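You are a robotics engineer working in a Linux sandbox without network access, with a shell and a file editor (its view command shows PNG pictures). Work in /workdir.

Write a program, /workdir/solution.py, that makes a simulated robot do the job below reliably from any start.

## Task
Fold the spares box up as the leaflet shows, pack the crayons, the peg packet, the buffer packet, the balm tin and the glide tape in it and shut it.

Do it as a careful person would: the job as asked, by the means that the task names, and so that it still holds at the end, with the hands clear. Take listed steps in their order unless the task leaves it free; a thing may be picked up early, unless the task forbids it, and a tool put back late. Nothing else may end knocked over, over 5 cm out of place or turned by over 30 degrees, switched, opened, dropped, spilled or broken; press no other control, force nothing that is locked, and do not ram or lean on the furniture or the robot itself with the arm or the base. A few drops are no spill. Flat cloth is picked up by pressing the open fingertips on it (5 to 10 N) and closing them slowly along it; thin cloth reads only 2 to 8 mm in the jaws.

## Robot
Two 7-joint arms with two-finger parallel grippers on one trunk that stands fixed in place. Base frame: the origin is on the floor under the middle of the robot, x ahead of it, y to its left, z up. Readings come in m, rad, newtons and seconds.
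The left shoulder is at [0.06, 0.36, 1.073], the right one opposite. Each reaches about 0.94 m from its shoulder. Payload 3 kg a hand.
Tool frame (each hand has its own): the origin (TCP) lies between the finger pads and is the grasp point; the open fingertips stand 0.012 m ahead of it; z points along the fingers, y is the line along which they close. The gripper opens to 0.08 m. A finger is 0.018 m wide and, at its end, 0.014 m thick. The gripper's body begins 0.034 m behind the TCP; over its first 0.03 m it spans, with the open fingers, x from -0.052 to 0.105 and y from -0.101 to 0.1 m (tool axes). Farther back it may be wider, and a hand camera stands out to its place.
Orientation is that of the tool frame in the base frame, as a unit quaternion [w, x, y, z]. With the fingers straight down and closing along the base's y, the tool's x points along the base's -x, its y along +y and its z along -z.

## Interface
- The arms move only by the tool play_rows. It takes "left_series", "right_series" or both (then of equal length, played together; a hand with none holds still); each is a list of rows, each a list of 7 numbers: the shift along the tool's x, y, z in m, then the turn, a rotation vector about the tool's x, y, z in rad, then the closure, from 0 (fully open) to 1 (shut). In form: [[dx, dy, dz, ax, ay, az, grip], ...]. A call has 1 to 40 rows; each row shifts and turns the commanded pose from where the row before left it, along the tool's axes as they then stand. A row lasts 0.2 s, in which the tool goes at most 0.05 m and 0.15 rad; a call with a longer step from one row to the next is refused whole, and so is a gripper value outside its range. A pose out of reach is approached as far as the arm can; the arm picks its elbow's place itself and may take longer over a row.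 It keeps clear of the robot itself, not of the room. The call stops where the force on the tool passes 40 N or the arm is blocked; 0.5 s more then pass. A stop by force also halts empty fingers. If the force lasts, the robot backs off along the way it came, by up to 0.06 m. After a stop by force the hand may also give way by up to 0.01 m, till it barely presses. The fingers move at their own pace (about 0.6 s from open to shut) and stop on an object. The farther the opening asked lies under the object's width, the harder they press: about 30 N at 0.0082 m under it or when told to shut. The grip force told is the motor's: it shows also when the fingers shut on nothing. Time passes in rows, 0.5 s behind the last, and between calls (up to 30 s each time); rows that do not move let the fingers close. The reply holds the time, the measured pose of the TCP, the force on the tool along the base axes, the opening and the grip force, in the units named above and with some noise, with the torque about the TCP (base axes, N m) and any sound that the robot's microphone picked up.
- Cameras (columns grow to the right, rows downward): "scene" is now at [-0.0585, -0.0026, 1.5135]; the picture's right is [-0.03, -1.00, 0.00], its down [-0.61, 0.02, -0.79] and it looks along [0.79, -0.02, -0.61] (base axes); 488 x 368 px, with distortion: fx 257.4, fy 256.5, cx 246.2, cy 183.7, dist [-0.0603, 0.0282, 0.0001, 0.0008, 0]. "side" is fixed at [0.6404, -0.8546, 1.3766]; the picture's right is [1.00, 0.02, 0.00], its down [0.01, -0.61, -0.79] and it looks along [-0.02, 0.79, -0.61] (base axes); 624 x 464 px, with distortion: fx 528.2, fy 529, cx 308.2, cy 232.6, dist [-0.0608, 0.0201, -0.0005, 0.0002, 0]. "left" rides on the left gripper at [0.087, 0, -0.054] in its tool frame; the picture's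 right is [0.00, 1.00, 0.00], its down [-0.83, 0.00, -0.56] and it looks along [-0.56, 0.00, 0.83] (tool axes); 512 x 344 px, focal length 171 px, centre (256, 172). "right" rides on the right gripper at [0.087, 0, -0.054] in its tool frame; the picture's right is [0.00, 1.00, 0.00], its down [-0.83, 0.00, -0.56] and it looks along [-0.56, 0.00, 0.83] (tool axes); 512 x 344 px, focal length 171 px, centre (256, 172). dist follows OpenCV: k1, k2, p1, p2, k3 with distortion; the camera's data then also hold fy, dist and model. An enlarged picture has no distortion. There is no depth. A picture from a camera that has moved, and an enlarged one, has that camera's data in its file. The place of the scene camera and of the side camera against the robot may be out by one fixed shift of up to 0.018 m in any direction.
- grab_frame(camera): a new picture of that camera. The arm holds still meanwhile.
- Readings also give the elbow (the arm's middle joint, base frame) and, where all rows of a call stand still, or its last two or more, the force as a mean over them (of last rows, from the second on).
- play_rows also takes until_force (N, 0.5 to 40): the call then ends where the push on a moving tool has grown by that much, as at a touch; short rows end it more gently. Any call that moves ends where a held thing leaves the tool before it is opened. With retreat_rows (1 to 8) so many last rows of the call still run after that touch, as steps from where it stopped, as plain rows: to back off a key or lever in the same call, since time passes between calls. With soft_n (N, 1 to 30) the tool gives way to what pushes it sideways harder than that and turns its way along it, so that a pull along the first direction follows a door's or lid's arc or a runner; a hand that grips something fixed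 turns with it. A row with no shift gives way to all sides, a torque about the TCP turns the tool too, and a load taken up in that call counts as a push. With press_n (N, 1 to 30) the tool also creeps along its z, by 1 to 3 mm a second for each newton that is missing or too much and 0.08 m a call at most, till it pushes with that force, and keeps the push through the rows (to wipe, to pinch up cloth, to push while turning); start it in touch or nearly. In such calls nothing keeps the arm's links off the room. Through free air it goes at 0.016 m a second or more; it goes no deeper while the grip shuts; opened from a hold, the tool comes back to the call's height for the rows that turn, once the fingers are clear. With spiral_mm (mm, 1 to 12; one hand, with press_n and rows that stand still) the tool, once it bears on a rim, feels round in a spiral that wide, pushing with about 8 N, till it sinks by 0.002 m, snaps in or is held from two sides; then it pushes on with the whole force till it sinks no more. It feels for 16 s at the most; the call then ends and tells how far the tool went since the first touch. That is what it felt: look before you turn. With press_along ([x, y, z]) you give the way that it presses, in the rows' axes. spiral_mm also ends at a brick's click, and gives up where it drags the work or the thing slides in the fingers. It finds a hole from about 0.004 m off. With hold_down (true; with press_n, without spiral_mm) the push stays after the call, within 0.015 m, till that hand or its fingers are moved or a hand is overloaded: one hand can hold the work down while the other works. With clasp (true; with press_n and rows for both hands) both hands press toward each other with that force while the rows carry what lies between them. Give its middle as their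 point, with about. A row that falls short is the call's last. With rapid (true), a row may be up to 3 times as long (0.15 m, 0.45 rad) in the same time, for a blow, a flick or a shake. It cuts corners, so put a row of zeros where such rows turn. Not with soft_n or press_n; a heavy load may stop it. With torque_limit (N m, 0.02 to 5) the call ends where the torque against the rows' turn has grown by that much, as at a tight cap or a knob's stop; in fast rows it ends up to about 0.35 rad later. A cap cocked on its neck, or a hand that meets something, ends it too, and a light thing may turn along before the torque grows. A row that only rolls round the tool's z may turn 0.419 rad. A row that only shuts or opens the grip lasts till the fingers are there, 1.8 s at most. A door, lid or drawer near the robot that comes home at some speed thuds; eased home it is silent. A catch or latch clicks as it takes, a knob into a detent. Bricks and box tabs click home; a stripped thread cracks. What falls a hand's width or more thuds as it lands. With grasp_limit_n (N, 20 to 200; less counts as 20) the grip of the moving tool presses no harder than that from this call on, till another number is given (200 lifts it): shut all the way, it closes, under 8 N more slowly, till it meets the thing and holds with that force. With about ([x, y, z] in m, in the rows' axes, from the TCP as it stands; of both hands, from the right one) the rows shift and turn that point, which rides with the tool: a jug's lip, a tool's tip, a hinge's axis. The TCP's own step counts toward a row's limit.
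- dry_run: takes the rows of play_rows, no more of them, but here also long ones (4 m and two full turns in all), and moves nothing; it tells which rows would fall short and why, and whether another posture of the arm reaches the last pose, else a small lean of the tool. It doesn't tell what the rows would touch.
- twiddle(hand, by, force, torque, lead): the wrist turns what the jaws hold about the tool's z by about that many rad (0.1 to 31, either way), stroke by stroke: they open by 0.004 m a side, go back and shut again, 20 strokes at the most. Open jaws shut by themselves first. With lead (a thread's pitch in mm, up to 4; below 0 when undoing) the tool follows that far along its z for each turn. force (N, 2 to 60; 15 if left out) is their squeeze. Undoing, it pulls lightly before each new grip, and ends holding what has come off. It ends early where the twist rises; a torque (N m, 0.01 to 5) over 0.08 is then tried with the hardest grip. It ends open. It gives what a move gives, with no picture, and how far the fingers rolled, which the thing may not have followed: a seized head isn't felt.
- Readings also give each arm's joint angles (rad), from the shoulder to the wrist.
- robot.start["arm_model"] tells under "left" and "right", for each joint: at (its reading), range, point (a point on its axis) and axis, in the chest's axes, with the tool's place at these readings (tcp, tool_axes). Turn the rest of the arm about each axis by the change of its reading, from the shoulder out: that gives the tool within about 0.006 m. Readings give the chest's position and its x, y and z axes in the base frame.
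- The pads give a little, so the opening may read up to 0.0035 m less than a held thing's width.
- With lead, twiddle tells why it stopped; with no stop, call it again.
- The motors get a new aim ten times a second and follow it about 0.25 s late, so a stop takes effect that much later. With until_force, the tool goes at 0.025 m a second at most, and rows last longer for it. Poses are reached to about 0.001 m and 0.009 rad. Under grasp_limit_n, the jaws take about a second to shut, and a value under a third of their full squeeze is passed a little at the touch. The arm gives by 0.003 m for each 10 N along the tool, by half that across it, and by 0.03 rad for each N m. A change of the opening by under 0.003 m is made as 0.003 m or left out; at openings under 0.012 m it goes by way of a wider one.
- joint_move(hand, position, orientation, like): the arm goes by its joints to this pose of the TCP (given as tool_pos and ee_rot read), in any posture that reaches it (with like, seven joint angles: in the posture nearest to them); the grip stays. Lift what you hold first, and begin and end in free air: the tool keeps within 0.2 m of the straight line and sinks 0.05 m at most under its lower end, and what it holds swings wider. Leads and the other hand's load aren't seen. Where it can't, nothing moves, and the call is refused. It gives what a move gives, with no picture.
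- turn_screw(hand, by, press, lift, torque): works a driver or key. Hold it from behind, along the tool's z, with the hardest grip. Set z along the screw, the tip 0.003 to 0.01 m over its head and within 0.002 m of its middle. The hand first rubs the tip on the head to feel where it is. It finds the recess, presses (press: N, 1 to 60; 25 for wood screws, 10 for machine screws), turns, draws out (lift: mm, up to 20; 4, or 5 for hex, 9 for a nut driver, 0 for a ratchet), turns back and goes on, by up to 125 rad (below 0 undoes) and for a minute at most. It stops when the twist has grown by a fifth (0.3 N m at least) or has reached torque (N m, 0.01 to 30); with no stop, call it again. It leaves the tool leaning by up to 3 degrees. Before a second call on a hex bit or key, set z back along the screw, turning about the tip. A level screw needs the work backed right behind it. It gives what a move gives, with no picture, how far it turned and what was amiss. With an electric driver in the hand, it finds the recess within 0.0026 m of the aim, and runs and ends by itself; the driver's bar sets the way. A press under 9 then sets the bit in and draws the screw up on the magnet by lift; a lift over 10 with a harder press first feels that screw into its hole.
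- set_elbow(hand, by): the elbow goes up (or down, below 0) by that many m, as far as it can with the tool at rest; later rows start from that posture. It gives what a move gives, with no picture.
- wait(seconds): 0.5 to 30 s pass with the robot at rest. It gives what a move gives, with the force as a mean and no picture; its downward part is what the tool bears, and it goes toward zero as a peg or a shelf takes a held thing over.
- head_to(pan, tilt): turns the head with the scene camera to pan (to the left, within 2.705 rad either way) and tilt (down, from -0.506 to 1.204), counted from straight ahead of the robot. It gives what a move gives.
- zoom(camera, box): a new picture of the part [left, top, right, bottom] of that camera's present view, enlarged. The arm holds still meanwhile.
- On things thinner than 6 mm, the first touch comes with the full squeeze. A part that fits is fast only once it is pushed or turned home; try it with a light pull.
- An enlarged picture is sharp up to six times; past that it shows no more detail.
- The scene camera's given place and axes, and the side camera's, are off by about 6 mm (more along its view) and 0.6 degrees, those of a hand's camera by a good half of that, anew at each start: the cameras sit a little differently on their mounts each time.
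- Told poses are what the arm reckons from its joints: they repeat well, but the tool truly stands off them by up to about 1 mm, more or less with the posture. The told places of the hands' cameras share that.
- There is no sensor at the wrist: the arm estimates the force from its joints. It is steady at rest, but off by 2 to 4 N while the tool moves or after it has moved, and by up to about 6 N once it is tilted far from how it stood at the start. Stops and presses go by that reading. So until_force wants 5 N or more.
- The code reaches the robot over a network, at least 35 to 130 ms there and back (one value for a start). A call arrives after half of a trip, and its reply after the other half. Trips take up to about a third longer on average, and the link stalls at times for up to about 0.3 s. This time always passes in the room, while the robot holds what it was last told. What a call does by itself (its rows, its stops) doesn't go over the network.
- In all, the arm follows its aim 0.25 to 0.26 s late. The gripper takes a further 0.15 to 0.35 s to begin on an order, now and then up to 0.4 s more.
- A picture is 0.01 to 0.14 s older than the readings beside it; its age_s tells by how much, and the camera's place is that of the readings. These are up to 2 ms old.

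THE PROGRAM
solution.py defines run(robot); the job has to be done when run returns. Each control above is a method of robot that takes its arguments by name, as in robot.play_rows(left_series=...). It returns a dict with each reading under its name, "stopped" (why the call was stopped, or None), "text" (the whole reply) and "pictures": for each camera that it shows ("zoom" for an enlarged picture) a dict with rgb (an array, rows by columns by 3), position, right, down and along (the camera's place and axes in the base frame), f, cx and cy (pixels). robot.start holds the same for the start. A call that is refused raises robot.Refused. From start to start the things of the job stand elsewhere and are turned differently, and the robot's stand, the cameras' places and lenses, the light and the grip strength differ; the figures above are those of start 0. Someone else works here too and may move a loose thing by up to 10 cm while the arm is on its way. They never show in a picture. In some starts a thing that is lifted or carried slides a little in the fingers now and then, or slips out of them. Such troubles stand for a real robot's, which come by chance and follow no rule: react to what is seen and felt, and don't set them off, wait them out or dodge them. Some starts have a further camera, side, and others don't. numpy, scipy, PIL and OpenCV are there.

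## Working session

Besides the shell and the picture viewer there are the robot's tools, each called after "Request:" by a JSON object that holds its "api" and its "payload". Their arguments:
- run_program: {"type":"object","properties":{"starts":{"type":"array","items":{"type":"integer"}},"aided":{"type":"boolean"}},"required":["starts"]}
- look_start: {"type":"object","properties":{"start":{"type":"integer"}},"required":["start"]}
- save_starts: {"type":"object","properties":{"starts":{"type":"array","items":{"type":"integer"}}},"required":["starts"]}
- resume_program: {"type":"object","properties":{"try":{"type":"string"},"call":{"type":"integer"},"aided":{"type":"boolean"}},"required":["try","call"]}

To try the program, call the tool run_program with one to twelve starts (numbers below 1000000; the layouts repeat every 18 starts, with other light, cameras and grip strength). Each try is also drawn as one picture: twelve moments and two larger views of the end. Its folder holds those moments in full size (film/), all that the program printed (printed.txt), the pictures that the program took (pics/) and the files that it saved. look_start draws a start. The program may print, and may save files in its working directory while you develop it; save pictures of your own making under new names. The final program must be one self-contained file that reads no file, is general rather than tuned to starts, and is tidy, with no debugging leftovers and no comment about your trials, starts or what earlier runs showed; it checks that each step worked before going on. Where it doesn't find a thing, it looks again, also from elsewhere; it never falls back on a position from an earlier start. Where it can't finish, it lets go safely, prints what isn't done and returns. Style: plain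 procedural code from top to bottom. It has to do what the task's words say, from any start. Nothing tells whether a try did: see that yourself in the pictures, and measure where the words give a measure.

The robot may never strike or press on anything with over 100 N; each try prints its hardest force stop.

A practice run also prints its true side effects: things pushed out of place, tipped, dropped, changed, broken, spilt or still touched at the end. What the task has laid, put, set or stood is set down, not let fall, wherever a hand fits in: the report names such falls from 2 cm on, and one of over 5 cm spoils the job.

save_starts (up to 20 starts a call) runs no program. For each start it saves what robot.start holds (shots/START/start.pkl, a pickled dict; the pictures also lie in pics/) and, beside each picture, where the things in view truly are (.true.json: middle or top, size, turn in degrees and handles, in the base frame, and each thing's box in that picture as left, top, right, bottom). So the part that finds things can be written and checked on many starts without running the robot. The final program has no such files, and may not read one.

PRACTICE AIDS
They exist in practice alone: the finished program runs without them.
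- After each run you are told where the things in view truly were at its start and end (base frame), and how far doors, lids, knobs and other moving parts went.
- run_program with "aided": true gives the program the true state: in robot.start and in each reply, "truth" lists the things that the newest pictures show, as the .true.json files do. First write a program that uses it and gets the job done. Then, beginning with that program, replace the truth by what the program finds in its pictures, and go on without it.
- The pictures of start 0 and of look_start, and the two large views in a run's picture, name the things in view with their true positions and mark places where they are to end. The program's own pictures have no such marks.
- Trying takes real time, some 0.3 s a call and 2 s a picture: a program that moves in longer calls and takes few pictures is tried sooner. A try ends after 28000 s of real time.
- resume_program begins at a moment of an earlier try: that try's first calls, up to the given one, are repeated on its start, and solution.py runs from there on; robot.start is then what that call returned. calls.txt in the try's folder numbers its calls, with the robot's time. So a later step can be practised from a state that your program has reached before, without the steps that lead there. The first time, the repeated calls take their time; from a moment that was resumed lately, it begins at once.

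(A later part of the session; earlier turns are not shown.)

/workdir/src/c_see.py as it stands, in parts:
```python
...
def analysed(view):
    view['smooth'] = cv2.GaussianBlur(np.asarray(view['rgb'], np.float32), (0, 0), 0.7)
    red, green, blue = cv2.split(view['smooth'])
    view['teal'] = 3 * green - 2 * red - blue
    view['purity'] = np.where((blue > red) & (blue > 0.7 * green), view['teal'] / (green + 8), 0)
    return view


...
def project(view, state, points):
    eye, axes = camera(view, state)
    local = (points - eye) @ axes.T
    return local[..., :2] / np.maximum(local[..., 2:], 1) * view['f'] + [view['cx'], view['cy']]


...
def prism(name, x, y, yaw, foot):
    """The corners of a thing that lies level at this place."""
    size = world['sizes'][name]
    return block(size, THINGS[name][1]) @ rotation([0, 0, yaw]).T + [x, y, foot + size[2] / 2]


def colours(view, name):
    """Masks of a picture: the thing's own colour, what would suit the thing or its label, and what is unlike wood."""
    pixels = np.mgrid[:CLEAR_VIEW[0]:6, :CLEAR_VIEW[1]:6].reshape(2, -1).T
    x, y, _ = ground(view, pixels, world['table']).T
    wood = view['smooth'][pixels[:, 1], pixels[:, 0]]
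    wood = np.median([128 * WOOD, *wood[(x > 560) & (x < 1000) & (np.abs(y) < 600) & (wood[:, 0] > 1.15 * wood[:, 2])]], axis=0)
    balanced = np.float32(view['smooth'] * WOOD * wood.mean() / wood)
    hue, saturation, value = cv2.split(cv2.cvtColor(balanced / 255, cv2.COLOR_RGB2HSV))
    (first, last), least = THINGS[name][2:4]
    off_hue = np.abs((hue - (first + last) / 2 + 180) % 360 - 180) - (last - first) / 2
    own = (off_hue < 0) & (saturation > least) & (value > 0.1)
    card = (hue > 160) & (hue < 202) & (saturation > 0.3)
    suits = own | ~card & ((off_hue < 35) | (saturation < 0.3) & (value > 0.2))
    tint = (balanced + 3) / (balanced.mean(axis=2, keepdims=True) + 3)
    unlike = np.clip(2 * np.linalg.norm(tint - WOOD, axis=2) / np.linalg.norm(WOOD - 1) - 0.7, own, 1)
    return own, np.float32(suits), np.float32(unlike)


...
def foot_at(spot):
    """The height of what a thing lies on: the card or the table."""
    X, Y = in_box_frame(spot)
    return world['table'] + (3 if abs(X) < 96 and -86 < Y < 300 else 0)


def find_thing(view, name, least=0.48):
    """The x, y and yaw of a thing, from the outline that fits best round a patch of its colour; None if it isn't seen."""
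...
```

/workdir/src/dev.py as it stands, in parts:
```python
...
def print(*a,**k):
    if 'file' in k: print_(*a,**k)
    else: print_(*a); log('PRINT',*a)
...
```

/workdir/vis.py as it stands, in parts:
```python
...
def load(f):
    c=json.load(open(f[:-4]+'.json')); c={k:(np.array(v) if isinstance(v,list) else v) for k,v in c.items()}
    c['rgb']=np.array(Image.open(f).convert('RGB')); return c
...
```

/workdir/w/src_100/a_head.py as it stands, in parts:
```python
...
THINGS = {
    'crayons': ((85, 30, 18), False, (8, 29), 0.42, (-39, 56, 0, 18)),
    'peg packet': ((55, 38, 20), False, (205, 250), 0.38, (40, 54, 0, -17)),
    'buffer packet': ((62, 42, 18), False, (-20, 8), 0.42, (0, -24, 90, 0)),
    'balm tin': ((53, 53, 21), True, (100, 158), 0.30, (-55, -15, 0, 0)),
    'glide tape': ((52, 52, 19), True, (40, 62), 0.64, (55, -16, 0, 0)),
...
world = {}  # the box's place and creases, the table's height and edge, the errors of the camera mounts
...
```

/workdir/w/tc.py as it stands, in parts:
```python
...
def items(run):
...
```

```bash
cd /workdir && ls runs | tail -12; d=$(ls -d runs/108_*); ls $d | head -80; grep -E 'THING|STUDY|DROP|PACKED|^DO|PRINT' $d/log.txt | cut -c1-170 | head -70; cat w/tt.py
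```

```text
100_start111
100_start112
100_start113
101_start23
102_start23
103_start23
104_start28
105_start23
106_start28
107_start28
108_start28
109_start28
calls.txt
fall_bal_790.pkl
fall_bal_827.pkl
fall_bal_862.pkl
fall_buf_648.pkl
fall_buf_672.pkl
fall_buf_703.pkl
fall_buf_736.pkl
fall_cra_432.pkl
fall_cra_453.pkl
fall_cra_474.pkl
fall_cra_495.pkl
fall_cra_516.pkl
fall_gli_920.pkl
fall_gli_953.pkl
fall_peg_580.pkl
fall_peg_610.pkl
film
film.png
log.txt
pics
printed.txt
solution.py
thing01_397.pkl
thing02_401.pkl
thing04_421.pkl
thing05_424.pkl
thing06_426.pkl
thing08_442.pkl
thing09_445.pkl
thing10_447.pkl
thing12_463.pkl
thing13_466.pkl
thing14_468.pkl
thing16_484.pkl
thing17_487.pkl
thing18_489.pkl
thing20_505.pkl
thing21_508.pkl
thing22_510.pkl
thing24_526.pkl
thing25_529.pkl
thing26_532.pkl
thing27_535.pkl
thing28_537.pkl
thing29_548.pkl
thing30_552.pkl
thing32_572.pkl
thing33_574.pkl
thing35_601.pkl
thing36_604.pkl
thing37_615.pkl
thing38_629.pkl
thing39_632.pkl
thing41_640.pkl
thing42_642.pkl
thing44_663.pkl
thing45_666.pkl
thing47_692.pkl
thing48_695.pkl
thing49_697.pkl
thing50_708.pkl
thing52_728.pkl
thing53_730.pkl
thing54_741.pkl
thing55_755.pkl
thing56_758.pkl
thing57_762.pkl
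thing59_782.pkl
thing60_784.pkl
thing62_816.pkl
thing63_819.pkl
thing64_821.pkl
thing66_853.pkl
thing67_856.pkl
thing68_867.pkl
thing69_881.pkl
thing70_884.pkl
thing71_887.pkl
thing73_897.pkl
THING crayons [633. 312. -14.] [-2.7 -0.6 -1.4]
DO put #397 left crayons 
THING crayons [633. 312. -14.] [-1.2  0.6  0.5]
DROP at [ 18.5 321.7]
PRINT Broke off while packing the crayons: test drop
THING crayons [558. 214.   2.] None
THING crayons [558. 214.   2.] [  85.8 -642.1   60.8]
THING crayons [558. 214.   2.] [  83.6 -623.2   58. ]
STUDY #432 crayons [  3.  337.3] z15 tilt 90 | 23 err [  85.7 -623.8    2.7] spot [  83.6 -623.2] 1.26
PRINT Broke off while packing the crayons: it is not where it was seen
THING crayons [558. 214.   2.] None
THING crayons [558. 214.   2.] [  82.3 -648.8   55.2]
THING crayons [558. 214.   2.] [  84.1 -623.1   58.3]
STUDY #453 crayons [  2.6 338.8] z15 tilt 90 | 23 err [  85.8 -623.9    2.3] spot [  84.1 -623.1] 1.26
PRINT Broke off while packing the crayons: it is not where it was seen
THING crayons [558. 214.   2.] None
THING crayons [558. 214.   2.] [  85.  -642.8   60. ]
THING crayons [558. 214.   2.] [  83.9 -623.4   58.3]
STUDY #474 crayons [  3.2 338.6] z15 tilt 90 | 26 err [  85.9 -623.9    2.3] spot [  83.9 -623.4] 1.27
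PRINT Broke off while packing the crayons: it is not where it was seen
THING crayons [558. 214.   2.] None
THING crayons [558. 214.   2.] [  82.8 -648.3   57.7]
THING crayons [558. 214.   2.] [  83.8 -623.3   57.9]
STUDY #495 crayons [  2.8 338.6] z15 tilt 90 | 21 err [  85.7 -624.1    2.5] spot [  83.8 -623.3] 1.27
PRINT Broke off while packing the crayons: it is not where it was seen
THING crayons [558. 214.   2.] None
THING crayons [558. 214.   2.] [  85.8 -642.1   60.3]
THING crayons [558. 214.   2.] [  83.9 -623.1   57.8]
STUDY #516 crayons [  2.8 339.1] z15 tilt 90 | 25 err [  85.9 -623.8    2.5] spot [  83.9 -623.1] 1.26
PRINT Broke off while packing the crayons: it is not where it was seen
THING crayons [558. 214.   2.] None
THING crayons [558. 214.   2.] [  85.5 -643.    58.6]
PACKED crayons False [  2.7 338.6] 90
THING peg packet [859. 352. -85.] [ 5.   1.3 -7.1]
DO fetch #532 left peg packet 
THING peg packet [859. 352. -85.] [-1.3  1.2 -0. ]
THING peg packet [859. 352. -85.] [-1.   1.1 -0.2]
THING peg packet [765. 339. -85.] [-1.3  1.3  0.1]
DO put #548 left peg packet 
THING peg packet [765. 339. -85.] [ 0.3  0.2 -0.1]
DROP at [ 18.1 309.8]
PRINT Broke off while packing the peg packet: test drop
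THING peg packet [590. 201.   2.] [-10.4  -5.6  -0. ]
THING peg packet [590. 201.   2.] [-15.6   2.7 -85. ]
STUDY #580 peg packet [ 34.2 323.4] z49 tilt 33 | 31 err [-0.7  1.6 -0.7] spot [-15.6   2.7] 2.10
DO lift_out #580 left peg packet [589.5 196.9 800.8   0.1   0.  -87.7  71. ]
THING peg packet [760. 349.   3.] [ 2.3  2.9 -1.2]
THING peg packet [760. 349.   3.] [ 0.4  1.3 -0.8]
STUDY #610 peg packet [210.7 465.4] z10 tilt 0 | 1 err [0.1 1.  0.6] spot [0.4 1.3] 2.11
DO put #610 left peg packet 
THING peg packet [760. 349.   3.] [ 0.7  1.6 -0.3]
THING peg packet [607. -70.   2.] [ 0.8  1.4 -0.4]
PACKED peg packet True [39.7 53.4] 0
THING buffer packet [ 643. -421. -119.] [-1.  -1.7 -0.6]
DO put #632 right buffer packet 
PRINT Broke off while packing the buffer packet: the fingers have no room beside it
THING buffer packet [ 643. -421. -119.] [-0.8 -1.6 -1.1]
THING buffer packet [ 643. -421. -119.] [-1.5 -1.2 -0.9]
STUDY #648 buffer packet [  60.1 -299.5] z9 tilt 0 | 1 err [-1.  -0.8  0.2] spot [-1.5 -1.2] 1.99
DO drag_free #648 right buffer packet 
THING buffer packet [ 622. -410. -120.] [ 0.8 -1.6  1.5]
THING buffer packet [ 622. -410. -120.] [-0.9 -0.4  0.8]
STUDY #672 buffer packet [  39.6 -287.2] z9 tilt 0 | 0 err [-0.7 -0.1 -0.1] spot [-0.9 -0.4] 2.00
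DO lift_out #672 right buffer packet [ 617.8 -408.2  757.9    0.1    0.2  -29.5   78. ]
THING buffer packet [ 764. -482. -120.] None
THING buffer packet [ 764. -482. -120.] [ 1.7 -2.9 -0.1]
THING buffer packet [ 764. -482. -120.] [ 0.2 -1.   0.7]
STUDY #703 buffer packet [ 178.3 -365.6] z9 tilt 0 | 2 err [-0.5 -0.7 -0.1] spot [ 0.2 -1. ] 1.91
DO put #703 right buffer packet 
THING buffer packet [ 764. -482. -120.] [-1.1  0.2  0.2]
import pickle,glob,sys,time,numpy as np,cv2
np.set_printoptions(precision=1,suppress=True)
src=open('/workdir/src/c_see.py').read(); k=src.rindex("    return np.array(min(found)")
exec(open('/workdir/src/a_head.py').read()+src[:k]+"    return (np.array(min(found)[1:]),-min(found)[0]) if found else (None,0)\n")
R={}; seen=set()
def test(tag,v,name,t,kind):
    q=np.r_[np.array(t['centre'][:2])*1000,t['yaw']]; foot=t['centre'][2]*1000-t['size'][2]*500
    P=project(v,world,prism(name,*q,foot)); inside=((P>2)&(P<[510,342])).all()
    p,s=find_thing(v,name); e=np.inf if p is None else np.linalg.norm(p[:2]-q[:2])
    if foot>741.5: kind='box'
    if not inside or kind=='far':
        if e>12 and s>0.3: print('FALSE',tag,name,p,round(s,2),'inside' if inside else '')
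        if not inside: return
    a=0 if p is None or THINGS[name][1] else abs((p[2]-q[2]+90)%180-90)
    R.setdefault((kind,name),[]).append((e,s,a))
    if kind!='far' and (e>5 or s<.6): print(tag,name,kind,round(e,1),round(s,2))
for f in sorted(sum([glob.glob('/workdir/runs/'+a+'/thing*.pkl') for a in sys.argv[1:]],[])):
    d=pickle.load(open(f,'rb')); key=(f.split('/')[-2],f.split('_')[-1],d['name'])
    if not d['true'] or key in seen: continue
    seen.add(key); v=analysed(d['view']); world.update(d['world']); test(f[14:],v,d['name'],d['true'],'near' if v['position'][2]<.93 else 'look')
for f in sorted(sum([glob.glob('/workdir/runs/'+a+'/view0[12]*.pkl') for a in sys.argv[1:]],[])):
    d=pickle.load(open(f,'rb')); world.update(d['before'])
    for v in d['views']:
        v=analysed(v)
        for n,t in d['things'].items(): test(f[14:]+v['hand'],v,n,t,'far')
for k in sorted(R):
    r=np.array(R[k]); ok=r[:,0]<12; print(k,f"{ok.sum()}/{len(r)}",*([f"err {r[ok,0].mean():.1f} max {r[ok,0].max():.1f} ang {r[ok,2].max():.0f} score min {r[ok,1].min():.2f}"] if ok.any() else []))
```

```bash
cd /workdir && python3 - <<'E'
import pickle,numpy as np,cv2
ims=[]
for f in ['thing04_421','thing05_424','thing06_426','thing02_401']:
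    d=pickle.load(open(f'runs/108_start28/{f}.pkl','rb')); ims.append(cv2.resize(np.asarray(d['view']['rgb']),None,fx=1.6,fy=1.6,interpolation=cv2.INTER_CUBIC))
cv2.imwrite('w/o.png',np.vstack([np.hstack(ims[:2]),np.hstack(ims[2:])])[...,::-1])
E
```

```text
(no output)
```

View /workdir/w/o.png

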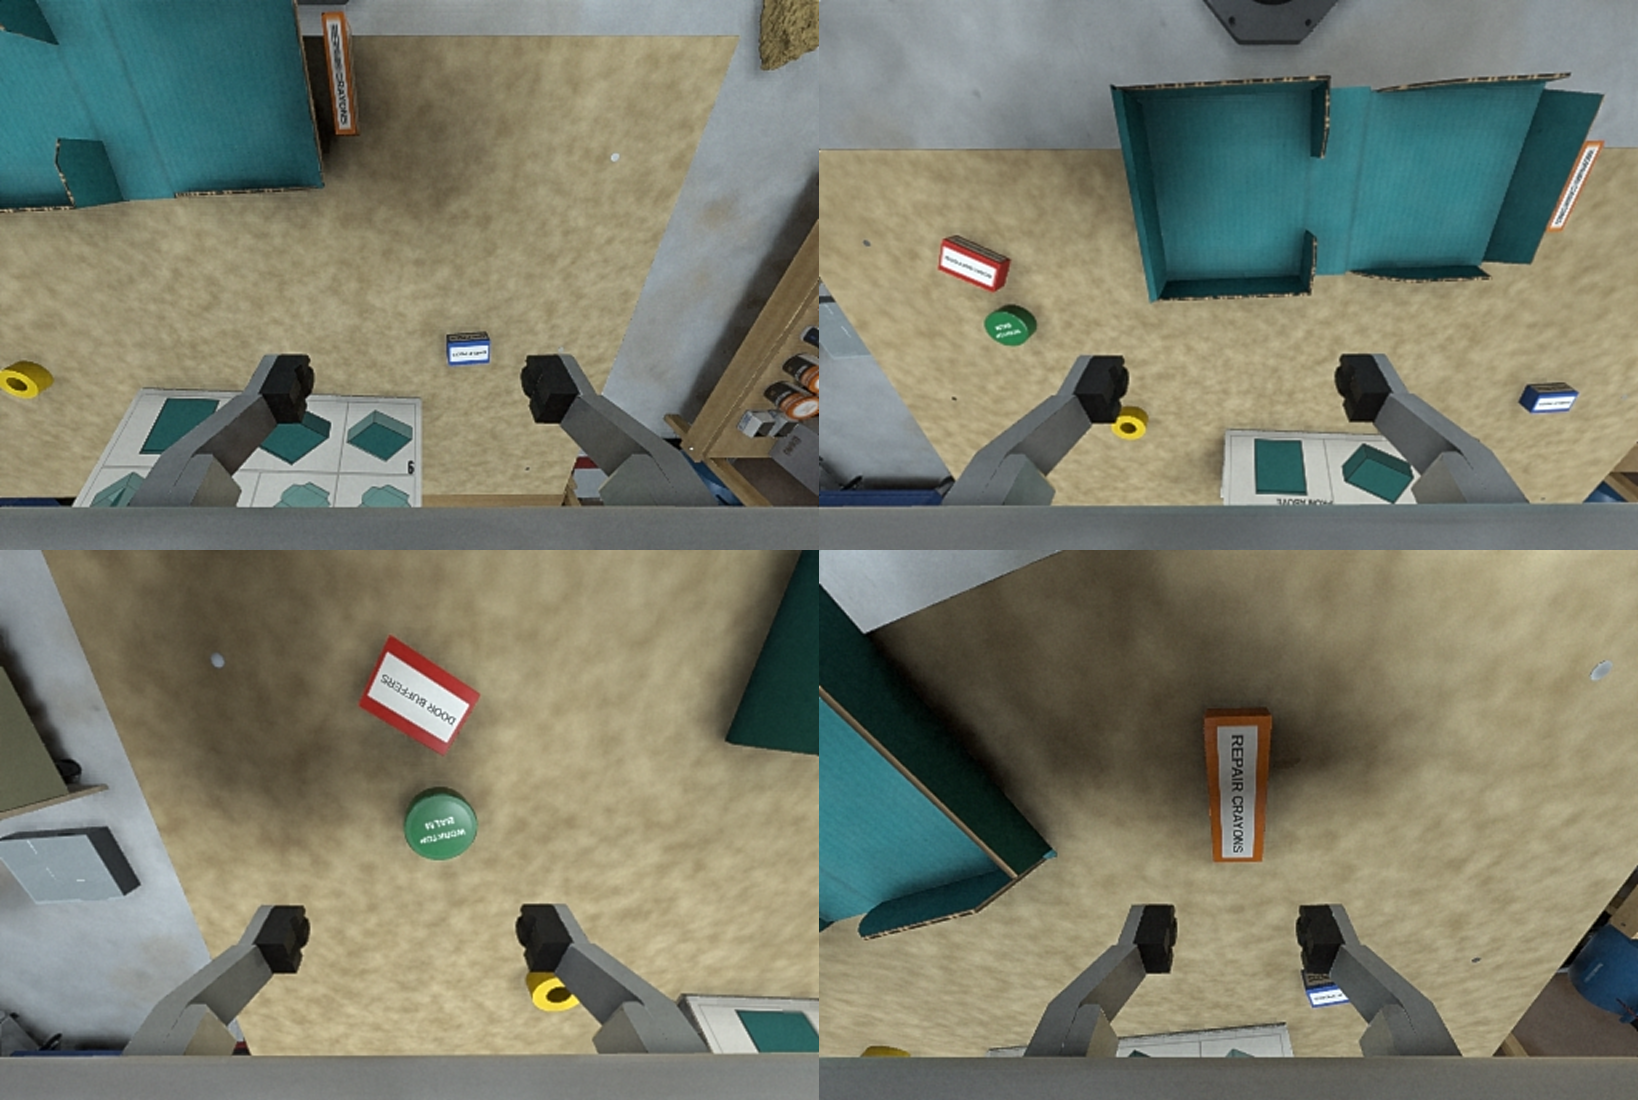

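```bash
cd /workdir && nproc && cat > w/ts.py <<'E'
import pickle,glob,sys,time,numpy as np,cv2
from multiprocessing import Pool
np.set_printoptions(precision=1,suppress=True)
src=open('/workdir/src/c_see.py').read(); k=src.rindex("    return np.array(min(found)")
exec(open('/workdir/src/a_head.py').read()+src[:k]+"    return (np.array(min(found)[1:]),-min(found)[0]) if found else (None,0)\n")
def share(view,mask,corners):
    drawn=np.zeros(mask.shape,np.uint8)
    cv2.fillConvexPoly(drawn,cv2.convexHull(project(view,world,corners).astype(np.int32)),1)
    return mask[drawn>0].mean() if drawn.any() else 0
def one(f):
    d=pickle.load(open(f,'rb'))
    if not d['true']: return
    v=analysed(d['view']); world.update(d['world']); world['sizes']={k:t[0] for k,t in THINGS.items()}
    t=d['true']; name=d['name']; q=np.array(t['centre'][:2])*1000
    p,s=find_thing(v,name)
    if p is None: return f,name,t['tilt'],999,0,0,0
    C=prism(name,*p,foot_at(p))
    return f,name,t['tilt'],np.linalg.norm(p[:2]-q),s,share(v,colours(v,name)[0],C),max(share(v,colours(v,o)[0],C) for o in THINGS if o!=name)
fs=sorted(sum([glob.glob('/workdir/runs/'+a+'/thing*.pkl') for a in sys.argv[1:]],[]))
with Pool(4) as P: R=[r for r in P.map(one,fs) if r]
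for n in THINGS:
    g=np.array([r[2:] for r in R if r[1]==n and r[3]<35 and r[4]>.3]); print(n,len(g),'own',np.percentile(g[:,3],[0,2,10,50])*100,'rival',np.percentile(g[:,4],[50,90,98,100])*100)
for r in R:
    if r[3]>=35 and r[4]>.25 or r[3]<35 and (r[4]<.48 or r[5]<.15): print(r[0][14:],r[1],'tilt',r[2],'err %.0f s %.2f own %.2f rival %.2f'%r[3:])
E
time python3 w/ts.py '10[0-9]_*' 2>&1 | tail -90
```

```text
2
crayons 59 own [ 9.6  9.6 14.3 38.5] rival [0.  0.  0.  0.2]
peg packet 74 own [17.3 19.3 22.  34.9] rival [0.  0.  0.5 1.4]
buffer packet 59 own [ 3.   3.3 14.8 33.2] rival [ 3.4 12.6 13.3 13.5]
balm tin 84 own [ 1.7  3.5 32.3 74.4] rival [0.  0.1 0.6 1.1]
glide tape 138 own [11.8 18.  42.5 65.1] rival [0.  2.  2.8 4.1]
101_start23/thing01_412.pkl crayons tilt 0 err 2 s 0.64 own 0.10 rival 0.00
101_start23/thing25_616.pkl buffer packet tilt 0 err 1 s 0.94 own 0.15 rival 0.05
101_start23/thing27_641.pkl buffer packet tilt 0 err 1 s 0.89 own 0.03 rival 0.04
101_start23/thing30_658.pkl buffer packet tilt 0 err 2 s 0.90 own 0.03 rival 0.03
101_start23/thing33_675.pkl buffer packet tilt 0 err 0 s 0.90 own 0.04 rival 0.03
101_start23/thing42_743.pkl glide tape tilt 0 err 1 s 0.90 own 0.12 rival 0.00
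102_start23/thing01_412.pkl crayons tilt 0 err 2 s 0.65 own 0.10 rival 0.00
103_start23/thing01_412.pkl crayons tilt 0 err 2 s 0.65 own 0.10 rival 0.00
103_start23/thing11_490.pkl buffer packet tilt 0 err 1 s 0.94 own 0.13 rival 0.05
104_start28/thing01_397.pkl crayons tilt 0 err 3 s 0.63 own 0.15 rival 0.00
104_start28/thing11_476.pkl buffer packet tilt 0 err 2 s 0.94 own 0.15 rival 0.04
105_start23/thing01_412.pkl crayons tilt 0 err 1 s 0.66 own 0.10 rival 0.00
105_start23/thing18_539.pkl buffer packet tilt 0 err 1 s 0.94 own 0.14 rival 0.04
105_start23/thing27_614.pkl balm tin tilt 0 err 3 s 0.47 own 0.71 rival 0.00
105_start23/thing67_920.pkl glide tape tilt 90 err 14 s 0.40 own 0.52 rival 0.01
105_start23/thing68_922.pkl glide tape tilt 90 err 12 s 0.35 own 0.50 rival 0.02
105_start23/thing70_928.pkl glide tape tilt 90 err 6 s 0.31 own 0.48 rival 0.00
105_start23/thing76_980.pkl crayons tilt 0 err 37 s 0.44 own 0.27 rival 0.12
105_start23/thing80_992.pkl balm tin tilt 0 err 5 s 0.47 own 0.73 rival 0.01
106_start28/thing01_397.pkl crayons tilt 0 err 3 s 0.63 own 0.14 rival 0.00
106_start28/thing31_627.pkl buffer packet tilt 0 err 1 s 0.94 own 0.15 rival 0.04
106_start28/thing33_648.pkl buffer packet tilt 59 err 7 s 0.38 own 0.33 rival 0.00
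107_start28/thing01_397.pkl crayons tilt 0 err 3 s 0.63 own 0.14 rival 0.00
107_start28/thing26_588.pkl buffer packet tilt 50 err 5 s 0.37 own 0.28 rival 0.00
107_start28/thing40_698.pkl balm tin tilt 180 err 0 s 0.70 own 0.05 rival 0.00
107_start28/thing47_748.pkl balm tin tilt 180 err 0 s 0.66 own 0.04 rival 0.00
107_start28/thing54_798.pkl balm tin tilt 180 err 0 s 0.70 own 0.06 rival 0.00
107_start28/thing61_848.pkl balm tin tilt 180 err 2 s 0.68 own 0.03 rival 0.00
107_start28/thing68_898.pkl balm tin tilt 180 err 5 s 0.70 own 0.05 rival 0.00
107_start28/thing75_948.pkl balm tin tilt 180 err 6 s 0.70 own 0.04 rival 0.00
108_start28/thing01_397.pkl crayons tilt 0 err 3 s 0.63 own 0.14 rival 0.00
108_start28/thing04_421.pkl crayons tilt 90 err 754 s 0.38 own 0.16 rival 0.00
108_start28/thing05_424.pkl crayons tilt 90 err 648 s 0.55 own 0.10 rival 0.25
108_start28/thing06_426.pkl crayons tilt 90 err 629 s 0.44 own 0.06 rival 0.21
108_start28/thing08_442.pkl crayons tilt 90 err 6 s 0.39 own 0.33 rival 0.00
108_start28/thing09_445.pkl crayons tilt 90 err 654 s 0.57 own 0.07 rival 0.25
108_start28/thing10_447.pkl crayons tilt 90 err 629 s 0.44 own 0.05 rival 0.20
108_start28/thing12_463.pkl crayons tilt 90 err 6 s 0.38 own 0.32 rival 0.00
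108_start28/thing13_466.pkl crayons tilt 90 err 648 s 0.56 own 0.10 rival 0.25
108_start28/thing14_468.pkl crayons tilt 90 err 629 s 0.43 own 0.06 rival 0.20
108_start28/thing16_484.pkl crayons tilt 90 err 6 s 0.42 own 0.34 rival 0.00
108_start28/thing17_487.pkl crayons tilt 90 err 654 s 0.57 own 0.08 rival 0.26
108_start28/thing18_489.pkl crayons tilt 90 err 629 s 0.43 own 0.05 rival 0.20
108_start28/thing20_505.pkl crayons tilt 90 err 7 s 0.39 own 0.32 rival 0.00
108_start28/thing21_508.pkl crayons tilt 90 err 648 s 0.54 own 0.09 rival 0.25
108_start28/thing22_510.pkl crayons tilt 90 err 629 s 0.44 own 0.06 rival 0.21
108_start28/thing24_526.pkl crayons tilt 90 err 2 s 0.40 own 0.32 rival 0.00
108_start28/thing25_529.pkl crayons tilt 90 err 649 s 0.54 own 0.10 rival 0.25
108_start28/thing47_692.pkl buffer packet tilt 0 err 4 s 0.46 own 0.18 rival 0.10
108_start28/thing66_853.pkl balm tin tilt 180 err 1 s 0.69 own 0.02 rival 0.00
109_start28/thing01_397.pkl crayons tilt 0 err 3 s 0.62 own 0.14 rival 0.00
109_start28/thing08_447.pkl crayons tilt 90 err 7 s 0.47 own 0.32 rival 0.00
109_start28/thing09_458.pkl crayons tilt 90 err 3 s 0.47 own 0.37 rival 0.00
109_start28/thing30_622.pkl balm tin tilt 180 err 1 s 0.94 own 0.03 rival 0.00
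109_start28/thing39_690.pkl glide tape tilt 90 err 14 s 0.41 own 0.58 rival 0.02
109_start28/thing40_692.pkl glide tape tilt 90 err 5 s 0.35 own 0.48 rival 0.01
109_start28/thing42_698.pkl glide tape tilt 90 err 7 s 0.32 own 0.49 rival 0.00
109_start28/thing44_730.pkl glide tape tilt 90 err 10 s 0.37 own 0.50 rival 0.04
109_start28/thing46_735.pkl glide tape tilt 90 err 7 s 0.32 own 0.50 rival 0.01
109_start28/thing48_767.pkl glide tape tilt 90 err 11 s 0.39 own 0.50 rival 0.03
109_start28/thing50_772.pkl glide tape tilt 90 err 7 s 0.32 own 0.50 rival 0.01
109_start28/thing52_804.pkl glide tape tilt 90 err 8 s 0.39 own 0.47 rival 0.03
109_start28/thing53_807.pkl glide tape tilt 90 err 15 s 0.43 own 0.65 rival 0.01
109_start28/thing54_809.pkl glide tape tilt 90 err 13 s 0.32 own 0.49 rival 0.02
109_start28/thing56_815.pkl glide tape tilt 90 err 7 s 0.30 own 0.49 rival 0.00
109_start28/thing58_847.pkl glide tape tilt 90 err 11 s 0.42 own 0.51 rival 0.02
109_start28/thing60_852.pkl glide tape tilt 90 err 7 s 0.32 own 0.53 rival 0.00
109_start28/thing62_884.pkl glide tape tilt 90 err 8 s 0.40 own 0.50 rival 0.01
109_start28/thing63_887.pkl glide tape tilt 90 err 16 s 0.45 own 0.63 rival 0.02
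109_start28/thing64_889.pkl glide tape tilt 90 err 4 s 0.34 own 0.47 rival 0.03
109_start28/thing66_895.pkl glide tape tilt 90 err 5 s 0.31 own 0.51 rival 0.00
109_start28/thing68_927.pkl glide tape tilt 90 err 12 s 0.41 own 0.54 rival 0.02
109_start28/thing70_932.pkl glide tape tilt 90 err 6 s 0.32 own 0.52 rival 0.00
109_start28/thing72_964.pkl glide tape tilt 90 err 9 s 0.41 own 0.51 rival 0.02
109_start28/thing74_969.pkl glide tape tilt 90 err 5 s 0.34 own 0.56 rival 0.00
109_start28/thing76_1001.pkl glide tape tilt 90 err 11 s 0.41 own 0.53 rival 0.03
109_start28/thing78_1006.pkl glide tape tilt 90 err 5 s 0.31 own 0.54 rival 0.01
109_start28/thing80_1038.pkl glide tape tilt 90 err 12 s 0.45 own 0.66 rival 0.03
109_start28/thing82_1043.pkl glide tape tilt 90 err 5 s 0.32 own 0.55 rival 0.01
109_start28/thing84_1075.pkl glide tape tilt 90 err 9 s 0.45 own 0.60 rival 0.03
real	1m0.034s
user	1m49.696s
sys	0m8.357s
```

```bash
cd /workdir && cat > w/th.py <<'E'
import pickle,glob,sys,numpy as np,cv2
np.set_printoptions(precision=1,suppress=True)
src=open('/workdir/src/c_see.py').read().replace("    return own, np.float32(suits)","    view['hsv']=hue,saturation,value\n    return own, np.float32(suits)")
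exec(open('/workdir/src/a_head.py').read()+src)
ims=[]; seen=set()
for f in sorted(sum([glob.glob('/workdir/runs/'+a+'/thing*.pkl') for a in sys.argv[1:]],[])):
    d=pickle.load(open(f,'rb')); name=d['name']; t=d['true']
    if not t or name not in('crayons','buffer packet') or t['tilt']>5: continue
    v=analysed(d['view']); world.update(d['world']); world['sizes']={k:t[0] for k,t in THINGS.items()}
    q=np.r_[np.array(t['centre'][:2])*1000,t['yaw']]; C=prism(name,*q,foot_at(q)); P=project(v,world,C)
    if not ((P>2)&(P<[510,342])).all(): continue
    key=f.split('/')[-2].split('_')[1],name,foot_at(q)>741,v['position'][2]<.93
    if key in seen: continue
    seen.add(key)
    colours(v,name); h,s,val=v['hsv']; m=np.zeros(h.shape,np.uint8); cv2.fillConvexPoly(m,cv2.convexHull(P.astype(np.int32)),1)
    sel=(m>0)&(s>np.percentile(s[m>0],85))&((h<60)|(h>300))
    if sel.sum()>3: print(key,np.percentile((h[sel]+180)%360-180,[10,50,90]),'sat %.2f'%np.median(s[sel]))
E
python3 w/th.py '09[0-9]_*' '10*' | sort -t, -k2,2 -k3,4 | cut -c1-110
```

```text
('start18', 'buffer packet', False, np.False_) [1.6 2.8 5.3] sat 0.75
('start12', 'buffer packet', False, np.False_) [1.9 2.4 3.3] sat 0.76
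('start36', 'buffer packet', False, np.False_) [1.9 2.7 4.8] sat 0.73
('start21', 'buffer packet', False, np.False_) [2.  2.6 4.2] sat 0.74
('start14', 'buffer packet', False, np.False_) [2.  3.  4.1] sat 0.77
('start23', 'buffer packet', False, np.False_) [2.1 3.5 5.6] sat 0.74
('start8', 'buffer packet', False, np.False_) [2.2 2.9 4.3] sat 0.75
('start9', 'buffer packet', False, np.False_) [2.2 3.1 5.5] sat 0.73
('start16', 'buffer packet', False, np.False_) [2.2 3.8 6.4] sat 0.68
('start1', 'buffer packet', False, np.False_) [2.3 2.9 3.8] sat 0.76
('start22', 'buffer packet', False, np.False_) [2.3 3.2 4.9] sat 0.75
('start20', 'buffer packet', False, np.False_) [2.5 3.6 6.2] sat 0.72
('start13', 'buffer packet', False, np.False_) [2.5 5.1 8.7] sat 0.66
('start28', 'buffer packet', False, np.False_) [2.6 3.4 5.4] sat 0.74
('start11', 'buffer packet', False, np.False_) [2.7 3.6 5. ] sat 0.78
('start6', 'buffer packet', False, np.False_) [2.7 3.8 5.7] sat 0.75
('start35', 'buffer packet', False, np.False_) [2.7 3.9 6. ] sat 0.73
('start31', 'buffer packet', False, np.False_) [2.8 3.5 5.1] sat 0.75
('start25', 'buffer packet', False, np.False_) [2.8 3.6 5.2] sat 0.74
('start7', 'buffer packet', False, np.False_) [2.9 3.4 4.9] sat 0.76
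('start15', 'buffer packet', False, np.False_) [2.9 3.8 5.5] sat 0.75
('start5', 'buffer packet', False, np.False_) [3.2 4.4 6.1] sat 0.75
('start23', 'buffer packet', False, np.True_) [ 0.3  4.7 11.6] sat 0.78
('start25', 'buffer packet', False, np.True_) [ 0.3  6.  13. ] sat 0.71
('start35', 'buffer packet', False, np.True_) [ 0.8  5.3 15.2] sat 0.69
('start36', 'buffer packet', False, np.True_) [ 0.9  5.  10.2] sat 0.80
('start7', 'buffer packet', False, np.True_) [ 1.   5.  14.3] sat 0.78
('start28', 'buffer packet', False, np.True_) [-0.4  3.9  9.9] sat 0.74
('start18', 'buffer packet', False, np.True_) [0.1 4.  7.9] sat 0.77
('start21', 'buffer packet', False, np.True_) [0.6 3.9 8.2] sat 0.78
('start9', 'buffer packet', False, np.True_) [1.  5.  7.8] sat 0.81
('start5', 'buffer packet', False, np.True_) [1.5 4.9 9.9] sat 0.75
('start11', 'buffer packet', False, np.True_) [1.9 4.8 9.3] sat 0.79
('start8', 'buffer packet', False, np.True_) [2.2 3.8 5.8] sat 0.79
('start13', 'buffer packet', False, np.True_) [2.3 4.3 7.9] sat 0.78
('start12', 'buffer packet', False, np.True_) [2.6 4.9 7.1] sat 0.81
('start6', 'buffer packet', False, np.True_) [2.8 4.4 8. ] sat 0.80
('start16', 'buffer packet', False, np.True_) [2.9 5.  7.7] sat 0.84
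('start22', 'buffer packet', False, np.True_) [2.9 5.2 7.5] sat 0.80
('start1', 'buffer packet', False, np.True_) [3.  4.7 6.8] sat 0.81
('start14', 'buffer packet', False, np.True_) [3.  5.  7.2] sat 0.84
('start15', 'buffer packet', False, np.True_) [3.  5.3 7.9] sat 0.81
('start31', 'buffer packet', False, np.True_) [3.1 5.  7.4] sat 0.79
('start20', 'buffer packet', False, np.True_) [3.4 4.8 6.8] sat 0.84
('start13', 'buffer packet', True, np.False_) [-0.1  1.2  2.4] sat 0.61
('start12', 'buffer packet', True, np.False_) [-0.2  1.1  1.7] sat 0.65
('start18', 'buffer packet', True, np.False_) [-0.8  1.5  2.1] sat 0.69
('start8', 'buffer packet', True, np.False_) [-3.4  0.8  1.3] sat 0.63
('start6', 'buffer packet', True, np.False_) [0.  1.5 2.5] sat 0.66
('start23', 'buffer packet', True, np.False_) [0.2 1.1 2.1] sat 0.62
('start21', 'buffer packet', True, np.False_) [0.3 1.2 1.7] sat 0.63
('start28', 'buffer packet', True, np.False_) [0.4 1.6 2.4] sat 0.65
('start9', 'buffer packet', True, np.False_) [0.4 1.7 2.1] sat 0.63
('start36', 'buffer packet', True, np.False_) [0.5 1.6 2.4] sat 0.66
('start5', 'buffer packet', True, np.False_) [0.6 1.8 2.8] sat 0.63
('start11', 'buffer packet', True, np.False_) [0.6 1.8 2.8] sat 0.68
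('start20', 'buffer packet', True, np.False_) [0.6 1.8 2.9] sat 0.66
('start35', 'buffer packet', True, np.False_) [0.7 1.5 2.3] sat 0.64
('start1', 'buffer packet', True, np.False_) [0.9 1.8 2.9] sat 0.69
('start14', 'buffer packet', True, np.False_) [0.9 2.3 3.3] sat 0.66
('start15', 'buffer packet', True, np.False_) [1.  2.2 3.2] sat 0.67
('start7', 'buffer packet', True, np.False_) [1.1 1.7 3. ] sat 0.64
('start31', 'buffer packet', True, np.False_) [1.1 1.8 3.5] sat 0.62
('start25', 'buffer packet', True, np.False_) [1.2 2.1 3.2] sat 0.63
('start22', 'buffer packet', True, np.False_) [1.2 2.3 3. ] sat 0.63
('start16', 'buffer packet', True, np.False_) [1.4 2.5 3.4] sat 0.70
('start28', 'buffer packet', True, np.True_) [1.4 2.3 2.8] sat 0.74
('start5', 'crayons', False, np.False_) [17.8 21.6 26.2] sat 0.42
('start18', 'crayons', False, np.False_) [18.3 23.2 30. ] sat 0.41
('start12', 'crayons', False, np.False_) [18.4 24.4 32.9] sat 0.43
('start28', 'crayons', False, np.False_) [18.9 21.8 25.5] sat 0.49
('start36', 'crayons', False, np.False_) [19.  24.  32.2] sat 0.40
('start20', 'crayons', False, np.False_) [19.1 21.1 25.5] sat 0.49
('start9', 'crayons', False, np.False_) [19.2 25.4 31. ] sat 0.38
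('start23', 'crayons', False, np.False_) [19.3 23.1 29.2] sat 0.44
('start6', 'crayons', False, np.False_) [19.4 21.8 26. ] sat 0.51
('start22', 'crayons', False, np.False_) [19.6 22.8 29.3] sat 0.46
('start14', 'crayons', False, np.False_) [19.9 22.8 27.2] sat 0.53
('start35', 'crayons', False, np.False_) [20.2 22.9 25.9] sat 0.57
('start11', 'crayons', False, np.False_) [20.7 22.3 25.2] sat 0.57
('start13', 'crayons', False, np.False_) [20.7 22.3 25.4] sat 0.56
('start1', 'crayons', False, np.False_) [20.7 23.5 31.3] sat 0.42
('start16', 'crayons', False, np.False_) [20.8 23.8 27.1] sat 0.59
('start15', 'crayons', False, np.False_) [21.2 23.6 27.9] sat 0.44
('start31', 'crayons', False, np.False_) [21.3 22.8 25.4] sat 0.59
('start21', 'crayons', False, np.False_) [21.8 23.7 25.8] sat 0.54
('start8', 'crayons', False, np.False_) [21.9 24.6 26. ] sat 0.63
('start25', 'crayons', False, np.False_) [22.2 23.5 25.6] sat 0.66
('start7', 'crayons', False, np.False_) [22.5 24.3 25.8] sat 0.71
('start7', 'crayons', False, np.True_) [21.9 23.8 25.4] sat 0.83
('start35', 'crayons', False, np.True_) [22.8 23.9 25. ] sat 0.82
('start22', 'crayons', False, np.True_) [22.9 24.3 25.7] sat 0.81
('start16', 'crayons', False, np.True_) [22.9 24.3 25.9] sat 0.81
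('start18', 'crayons', False, np.True_) [22.9 24.8 26.4] sat 0.85
('start36', 'crayons', False, np.True_) [23.2 24.2 25.4] sat 0.82
('start28', 'crayons', False, np.True_) [23.3 24.6 25.9] sat 0.84
('start20', 'crayons', False, np.True_) [23.4 24.5 25.5] sat 0.83
('start9', 'crayons', False, np.True_) [23.4 24.7 26.3] sat 0.84
('start25', 'crayons', False, np.True_) [23.6 24.5 25.5] sat 0.82
('start31', 'crayons', False, np.True_) [23.6 24.8 26.3] sat 0.83
('start13', 'crayons', False, np.True_) [23.7 24.5 25.4] sat 0.82
('start21', 'crayons', False, np.True_) [23.8 25.  26. ] sat 0.84
('start15', 'crayons', False, np.True_) [23.9 25.5 26.5] sat 0.85
('start8', 'crayons', False, np.True_) [24.  24.9 26.4] sat 0.87
('start6', 'crayons', False, np.True_) [24.2 25.1 26. ] sat 0.83
('start1', 'crayons', False, np.True_) [24.2 25.7 26.9] sat 0.85
('start11', 'crayons', False, np.True_) [24.4 25.8 27.1] sat 0.87
('start14', 'crayons', False, np.True_) [24.5 26.  26.9] sat 0.86
('start23', 'crayons', False, np.True_) [24.8 26.5 27.5] sat 0.88
('start5', 'crayons', False, np.True_) [24.9 26.  26.7] sat 0.85
('start12', 'crayons', False, np.True_) [25.4 26.7 27.5] sat 0.90
('start14', 'crayons', True, np.False_) [19.6 23.5 25.1] sat 0.72
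('start28', 'crayons', True, np.False_) [20.3 23.3 25.2] sat 0.68
('start7', 'crayons', True, np.False_) [21.1 24.  26. ] sat 0.73
('start6', 'crayons', True, np.False_) [21.6 23.2 24.1] sat 0.71
('start23', 'crayons', True, np.False_) [21.6 24.1 25.6] sat 0.75
('start5', 'crayons', True, np.False_) [21.8 23.6 25.4] sat 0.73
('start35', 'crayons', True, np.False_) [21.8 24.5 25.5] sat 0.79
('start11', 'crayons', True, np.False_) [21.9 24.2 25.9] sat 0.72
('start25', 'crayons', True, np.False_) [22.  23.6 25.1] sat 0.71
('start22', 'crayons', True, np.False_) [22.1 23.8 24.9] sat 0.72
('start20', 'crayons', True, np.False_) [22.1 24.3 25.6] sat 0.75
('start12', 'crayons', True, np.False_) [22.2 24.1 25.6] sat 0.74
('start21', 'crayons', True, np.False_) [22.3 23.6 25. ] sat 0.72
('start15', 'crayons', True, np.False_) [22.3 24.2 25.3] sat 0.75
('start8', 'crayons', True, np.False_) [22.4 24.6 25.7] sat 0.77
('start36', 'crayons', True, np.False_) [22.6 23.9 24.9] sat 0.73
('start31', 'crayons', True, np.False_) [22.6 24.2 25.2] sat 0.73
('start18', 'crayons', True, np.False_) [22.6 24.3 25.3] sat 0.75
('start16', 'crayons', True, np.False_) [22.8 24.2 25.3] sat 0.74
('start1', 'crayons', True, np.False_) [23.1 24.9 26.8] sat 0.76
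('start13', 'crayons', True, np.False_) [23.3 25.4 27.1] sat 0.77
('start9', 'crayons', True, np.False_) [23.4 25.2 26.4] sat 0.77
('start23', 'crayons', True, np.True_) [24.6 26.  27.5] sat 0.83
```

```bash
cd /workdir && grep -E 'STUDY|DROP|PACKED|^DO|PRINT' runs/109_start28/log.txt | cut -c1-170 | tail -28; ./N 109_start28 698 725 | head -40; python3 - <<'E'
import pickle,numpy as np,cv2,glob
ims=[]
for f in sorted(glob.glob('runs/109_start28/fall_gli*'))[:2]:
    d=pickle.load(open(f,'rb')); ims+= [cv2.resize(np.asarray(d['views'][k]['rgb']),None,fx=1.6,fy=1.6,interpolation=cv2.INTER_CUBIC) for k in (0,2)]
cv2.imwrite('w/o.png',np.vstack([np.hstack(ims[:2]),np.hstack(ims[2:])])[...,::-1])
E
```

```text
STUDY #630 balm tin [  34.7 -165.6] z10 tilt 180 | 0 err [-0.8 -0.8 -0.5] spot [-1.1 -1. ] 1.96
DO put #630 right balm tin 
PACKED balm tin True [-55.6 -14.4] 180
DO fetch #652 right glide tape 
DO put #666 right glide tape 
DROP at [ 35. -71.]
PRINT Broke off while packing the glide tape: test drop
STUDY #704 glide tape [ 66.6 -48.7] z29 tilt 90 | 89 err [ 0.1 -0.4  2.2] spot [-2.2 -6.9] 2.13
DO drag_free #704 right glide tape 
STUDY #741 glide tape [ 61.4 -44.2] z28 tilt 90 | 88 err [-0.5 -0.5  2.2] spot [-4.5  5.7] 2.16
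DO drag_free #741 right glide tape 
STUDY #778 glide tape [ 61.4 -45. ] z28 tilt 90 | 89 err [-0.6 -0.3  2.5] spot [-4.1  5.8] 2.17
DO drag_free #778 right glide tape 
STUDY #821 glide tape [ 66.2 -46.4] z29 tilt 90 | 90 err [ 0.  -0.5  1.7] spot [-2.5 -7.1] 2.12
DO drag_free #821 right glide tape 
STUDY #858 glide tape [ 60.6 -46.5] z29 tilt 90 | 89 err [-0.2  0.1  2.1] spot [-3.8  5.6] 2.15
DO drag_free #858 right glide tape 
STUDY #901 glide tape [ 66.9 -46.4] z29 tilt 90 | 90 err [-0.7 -0.2  1.4] spot [-3.4 -4. ] 2.14
DO drag_free #901 right glide tape 
STUDY #938 glide tape [ 62.  -45.1] z29 tilt 90 | 88 err [-0.3 -0.5  1.8] spot [-3.   5.5] 2.13
DO drag_free #938 right glide tape 
STUDY #975 glide tape [ 66.7 -47.2] z29 tilt 90 | 89 err [-1.   0.1  2. ] spot [-4.   2.5] 2.06
DO drag_free #975 right glide tape 
STUDY #1012 glide tape [ 61.3 -45.7] z28 tilt 90 | 90 err [-0.4 -0.3  1.9] spot [-3.2  3.4] 2.12
DO drag_free #1012 right glide tape 
STUDY #1049 glide tape [ 58.5 -38.4] z29 tilt 90 | 90 err [-1.  -0.3  1.7] spot [-4.   2.1] 2.14
DO drag_free #1049 right glide tape 
PACKED glide tape False [ 65.4 -39.9] 90
.#699 study>hover R z118.1 w79.4 q[17 29 2 107 3 53 17] F [0 0 -1] [0 -0 2] 
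.#701 study>hover R z117.7 w79.4 q[21 52 2 67 2 70 21] F [0 0 -0] [-1 -1 0] 
.#703 study>hover R z118.2 w79.4 q[10 45 0 79 2 65 9] F [-0 -0 -1] [-0 -1 0] 
STUDY #704 glide tape [66.6 -48.7] z29 tilt 90 | 89 err [0.1 -0.4 2.2] spot [-2.2 -6.9] 2.13
DO drag_free #704 right glide tape 
.#705 hover>rise R z148.5 w79.4 q[10 43 0 79 2 68 9] F [-1 0 -1] [0 1 3] 
.#706 park>hover R z248.5 w79.4 q[-38 -24 30 152 16 50 -21] F [0 1 -1] [-1 -0 2] 
.#707 hover>grip L z248.0 w56.4 q[-31 -26 33 153 18 51 -13] F [0 1 -1] [-1 -0 2] 
.#708 approach>hover L z147.7 w56.4 q[23 13 0 131 27 31 -83] F [0 -1 -0] [-2 -1 1] 
CHECK left hold 403 430 [-0.3 0.2 -0.2]
.#710 drag>hold L z17.1 w56.4 q[18 32 7 127 35 16 -94] F [-1 1 0] [-1 -0 1] 
.#711 drag>hold L z8.4 w56.4 q[17 33 8 127 36 15 -94] F [-1 -0 -0] [-1 -1 1] 
.#712 drag>hold L z4.7 w56.4 q[17 34 8 127 36 15 -94] F [-4 0 16] [-1 -0 1] 
.#713 drag>hold L z4.7 w56.4 q[17 34 8 127 36 15 -94] F [0 -2 18] [-1 -0 1] 
.#714 drag>hold L z4.6 w56.4 q[17 34 8 127 36 15 -94] F [-1 0 21] [-1 -0 1] 
.#715 hover>grip R z248.2 w19.6 q[-38 -24 30 152 15 50 -21] F [-1 0 21] [-1 -0 2] 
.#716 drag>hover R z148.0 w19.6 q[31 26 -12 110 8 45 101] F [-0 -0 21] [-1 -1 2] 
.#717 drag_free>drag R z105.1 w19.6 q[30 30 -11 110 9 40 100] F [-1 0 21] [-1 -1 3] 
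.#718 drag_free>drag R z53.4 w19.6 q[30 36 -10 109 11 35 99] F [-1 0 21] [-2 -0 2] 
.#719 drag_free>drag L z4.6 w56.4 q[17 34 8 127 36 15 -94] R z53.4 w19.6 q[30 36 -10 109 11 35 99] F [-1 0 21] [-2 -0 2] 
.#720 drag_free>drag R z55.3 w19.8 q[32 35 -10 112 10 34 101] F [-1 -0 21] [-1 -3 6] 
.#721 drag_free>drag R z63.1 w19.6 q[32 34 -10 112 10 35 101] F [-0 0 20] [0 -0 1] 
.#722 drag>rise R z149.1 w19.6 q[33 25 -12 112 8 44 103] F [-0 0 20] [-2 0 2] 
.#724 hover>grip R z148.3 w79.8 q[33 25 -12 112 8 44 103] F [-0 0 -0] [0 -1 2] 
```

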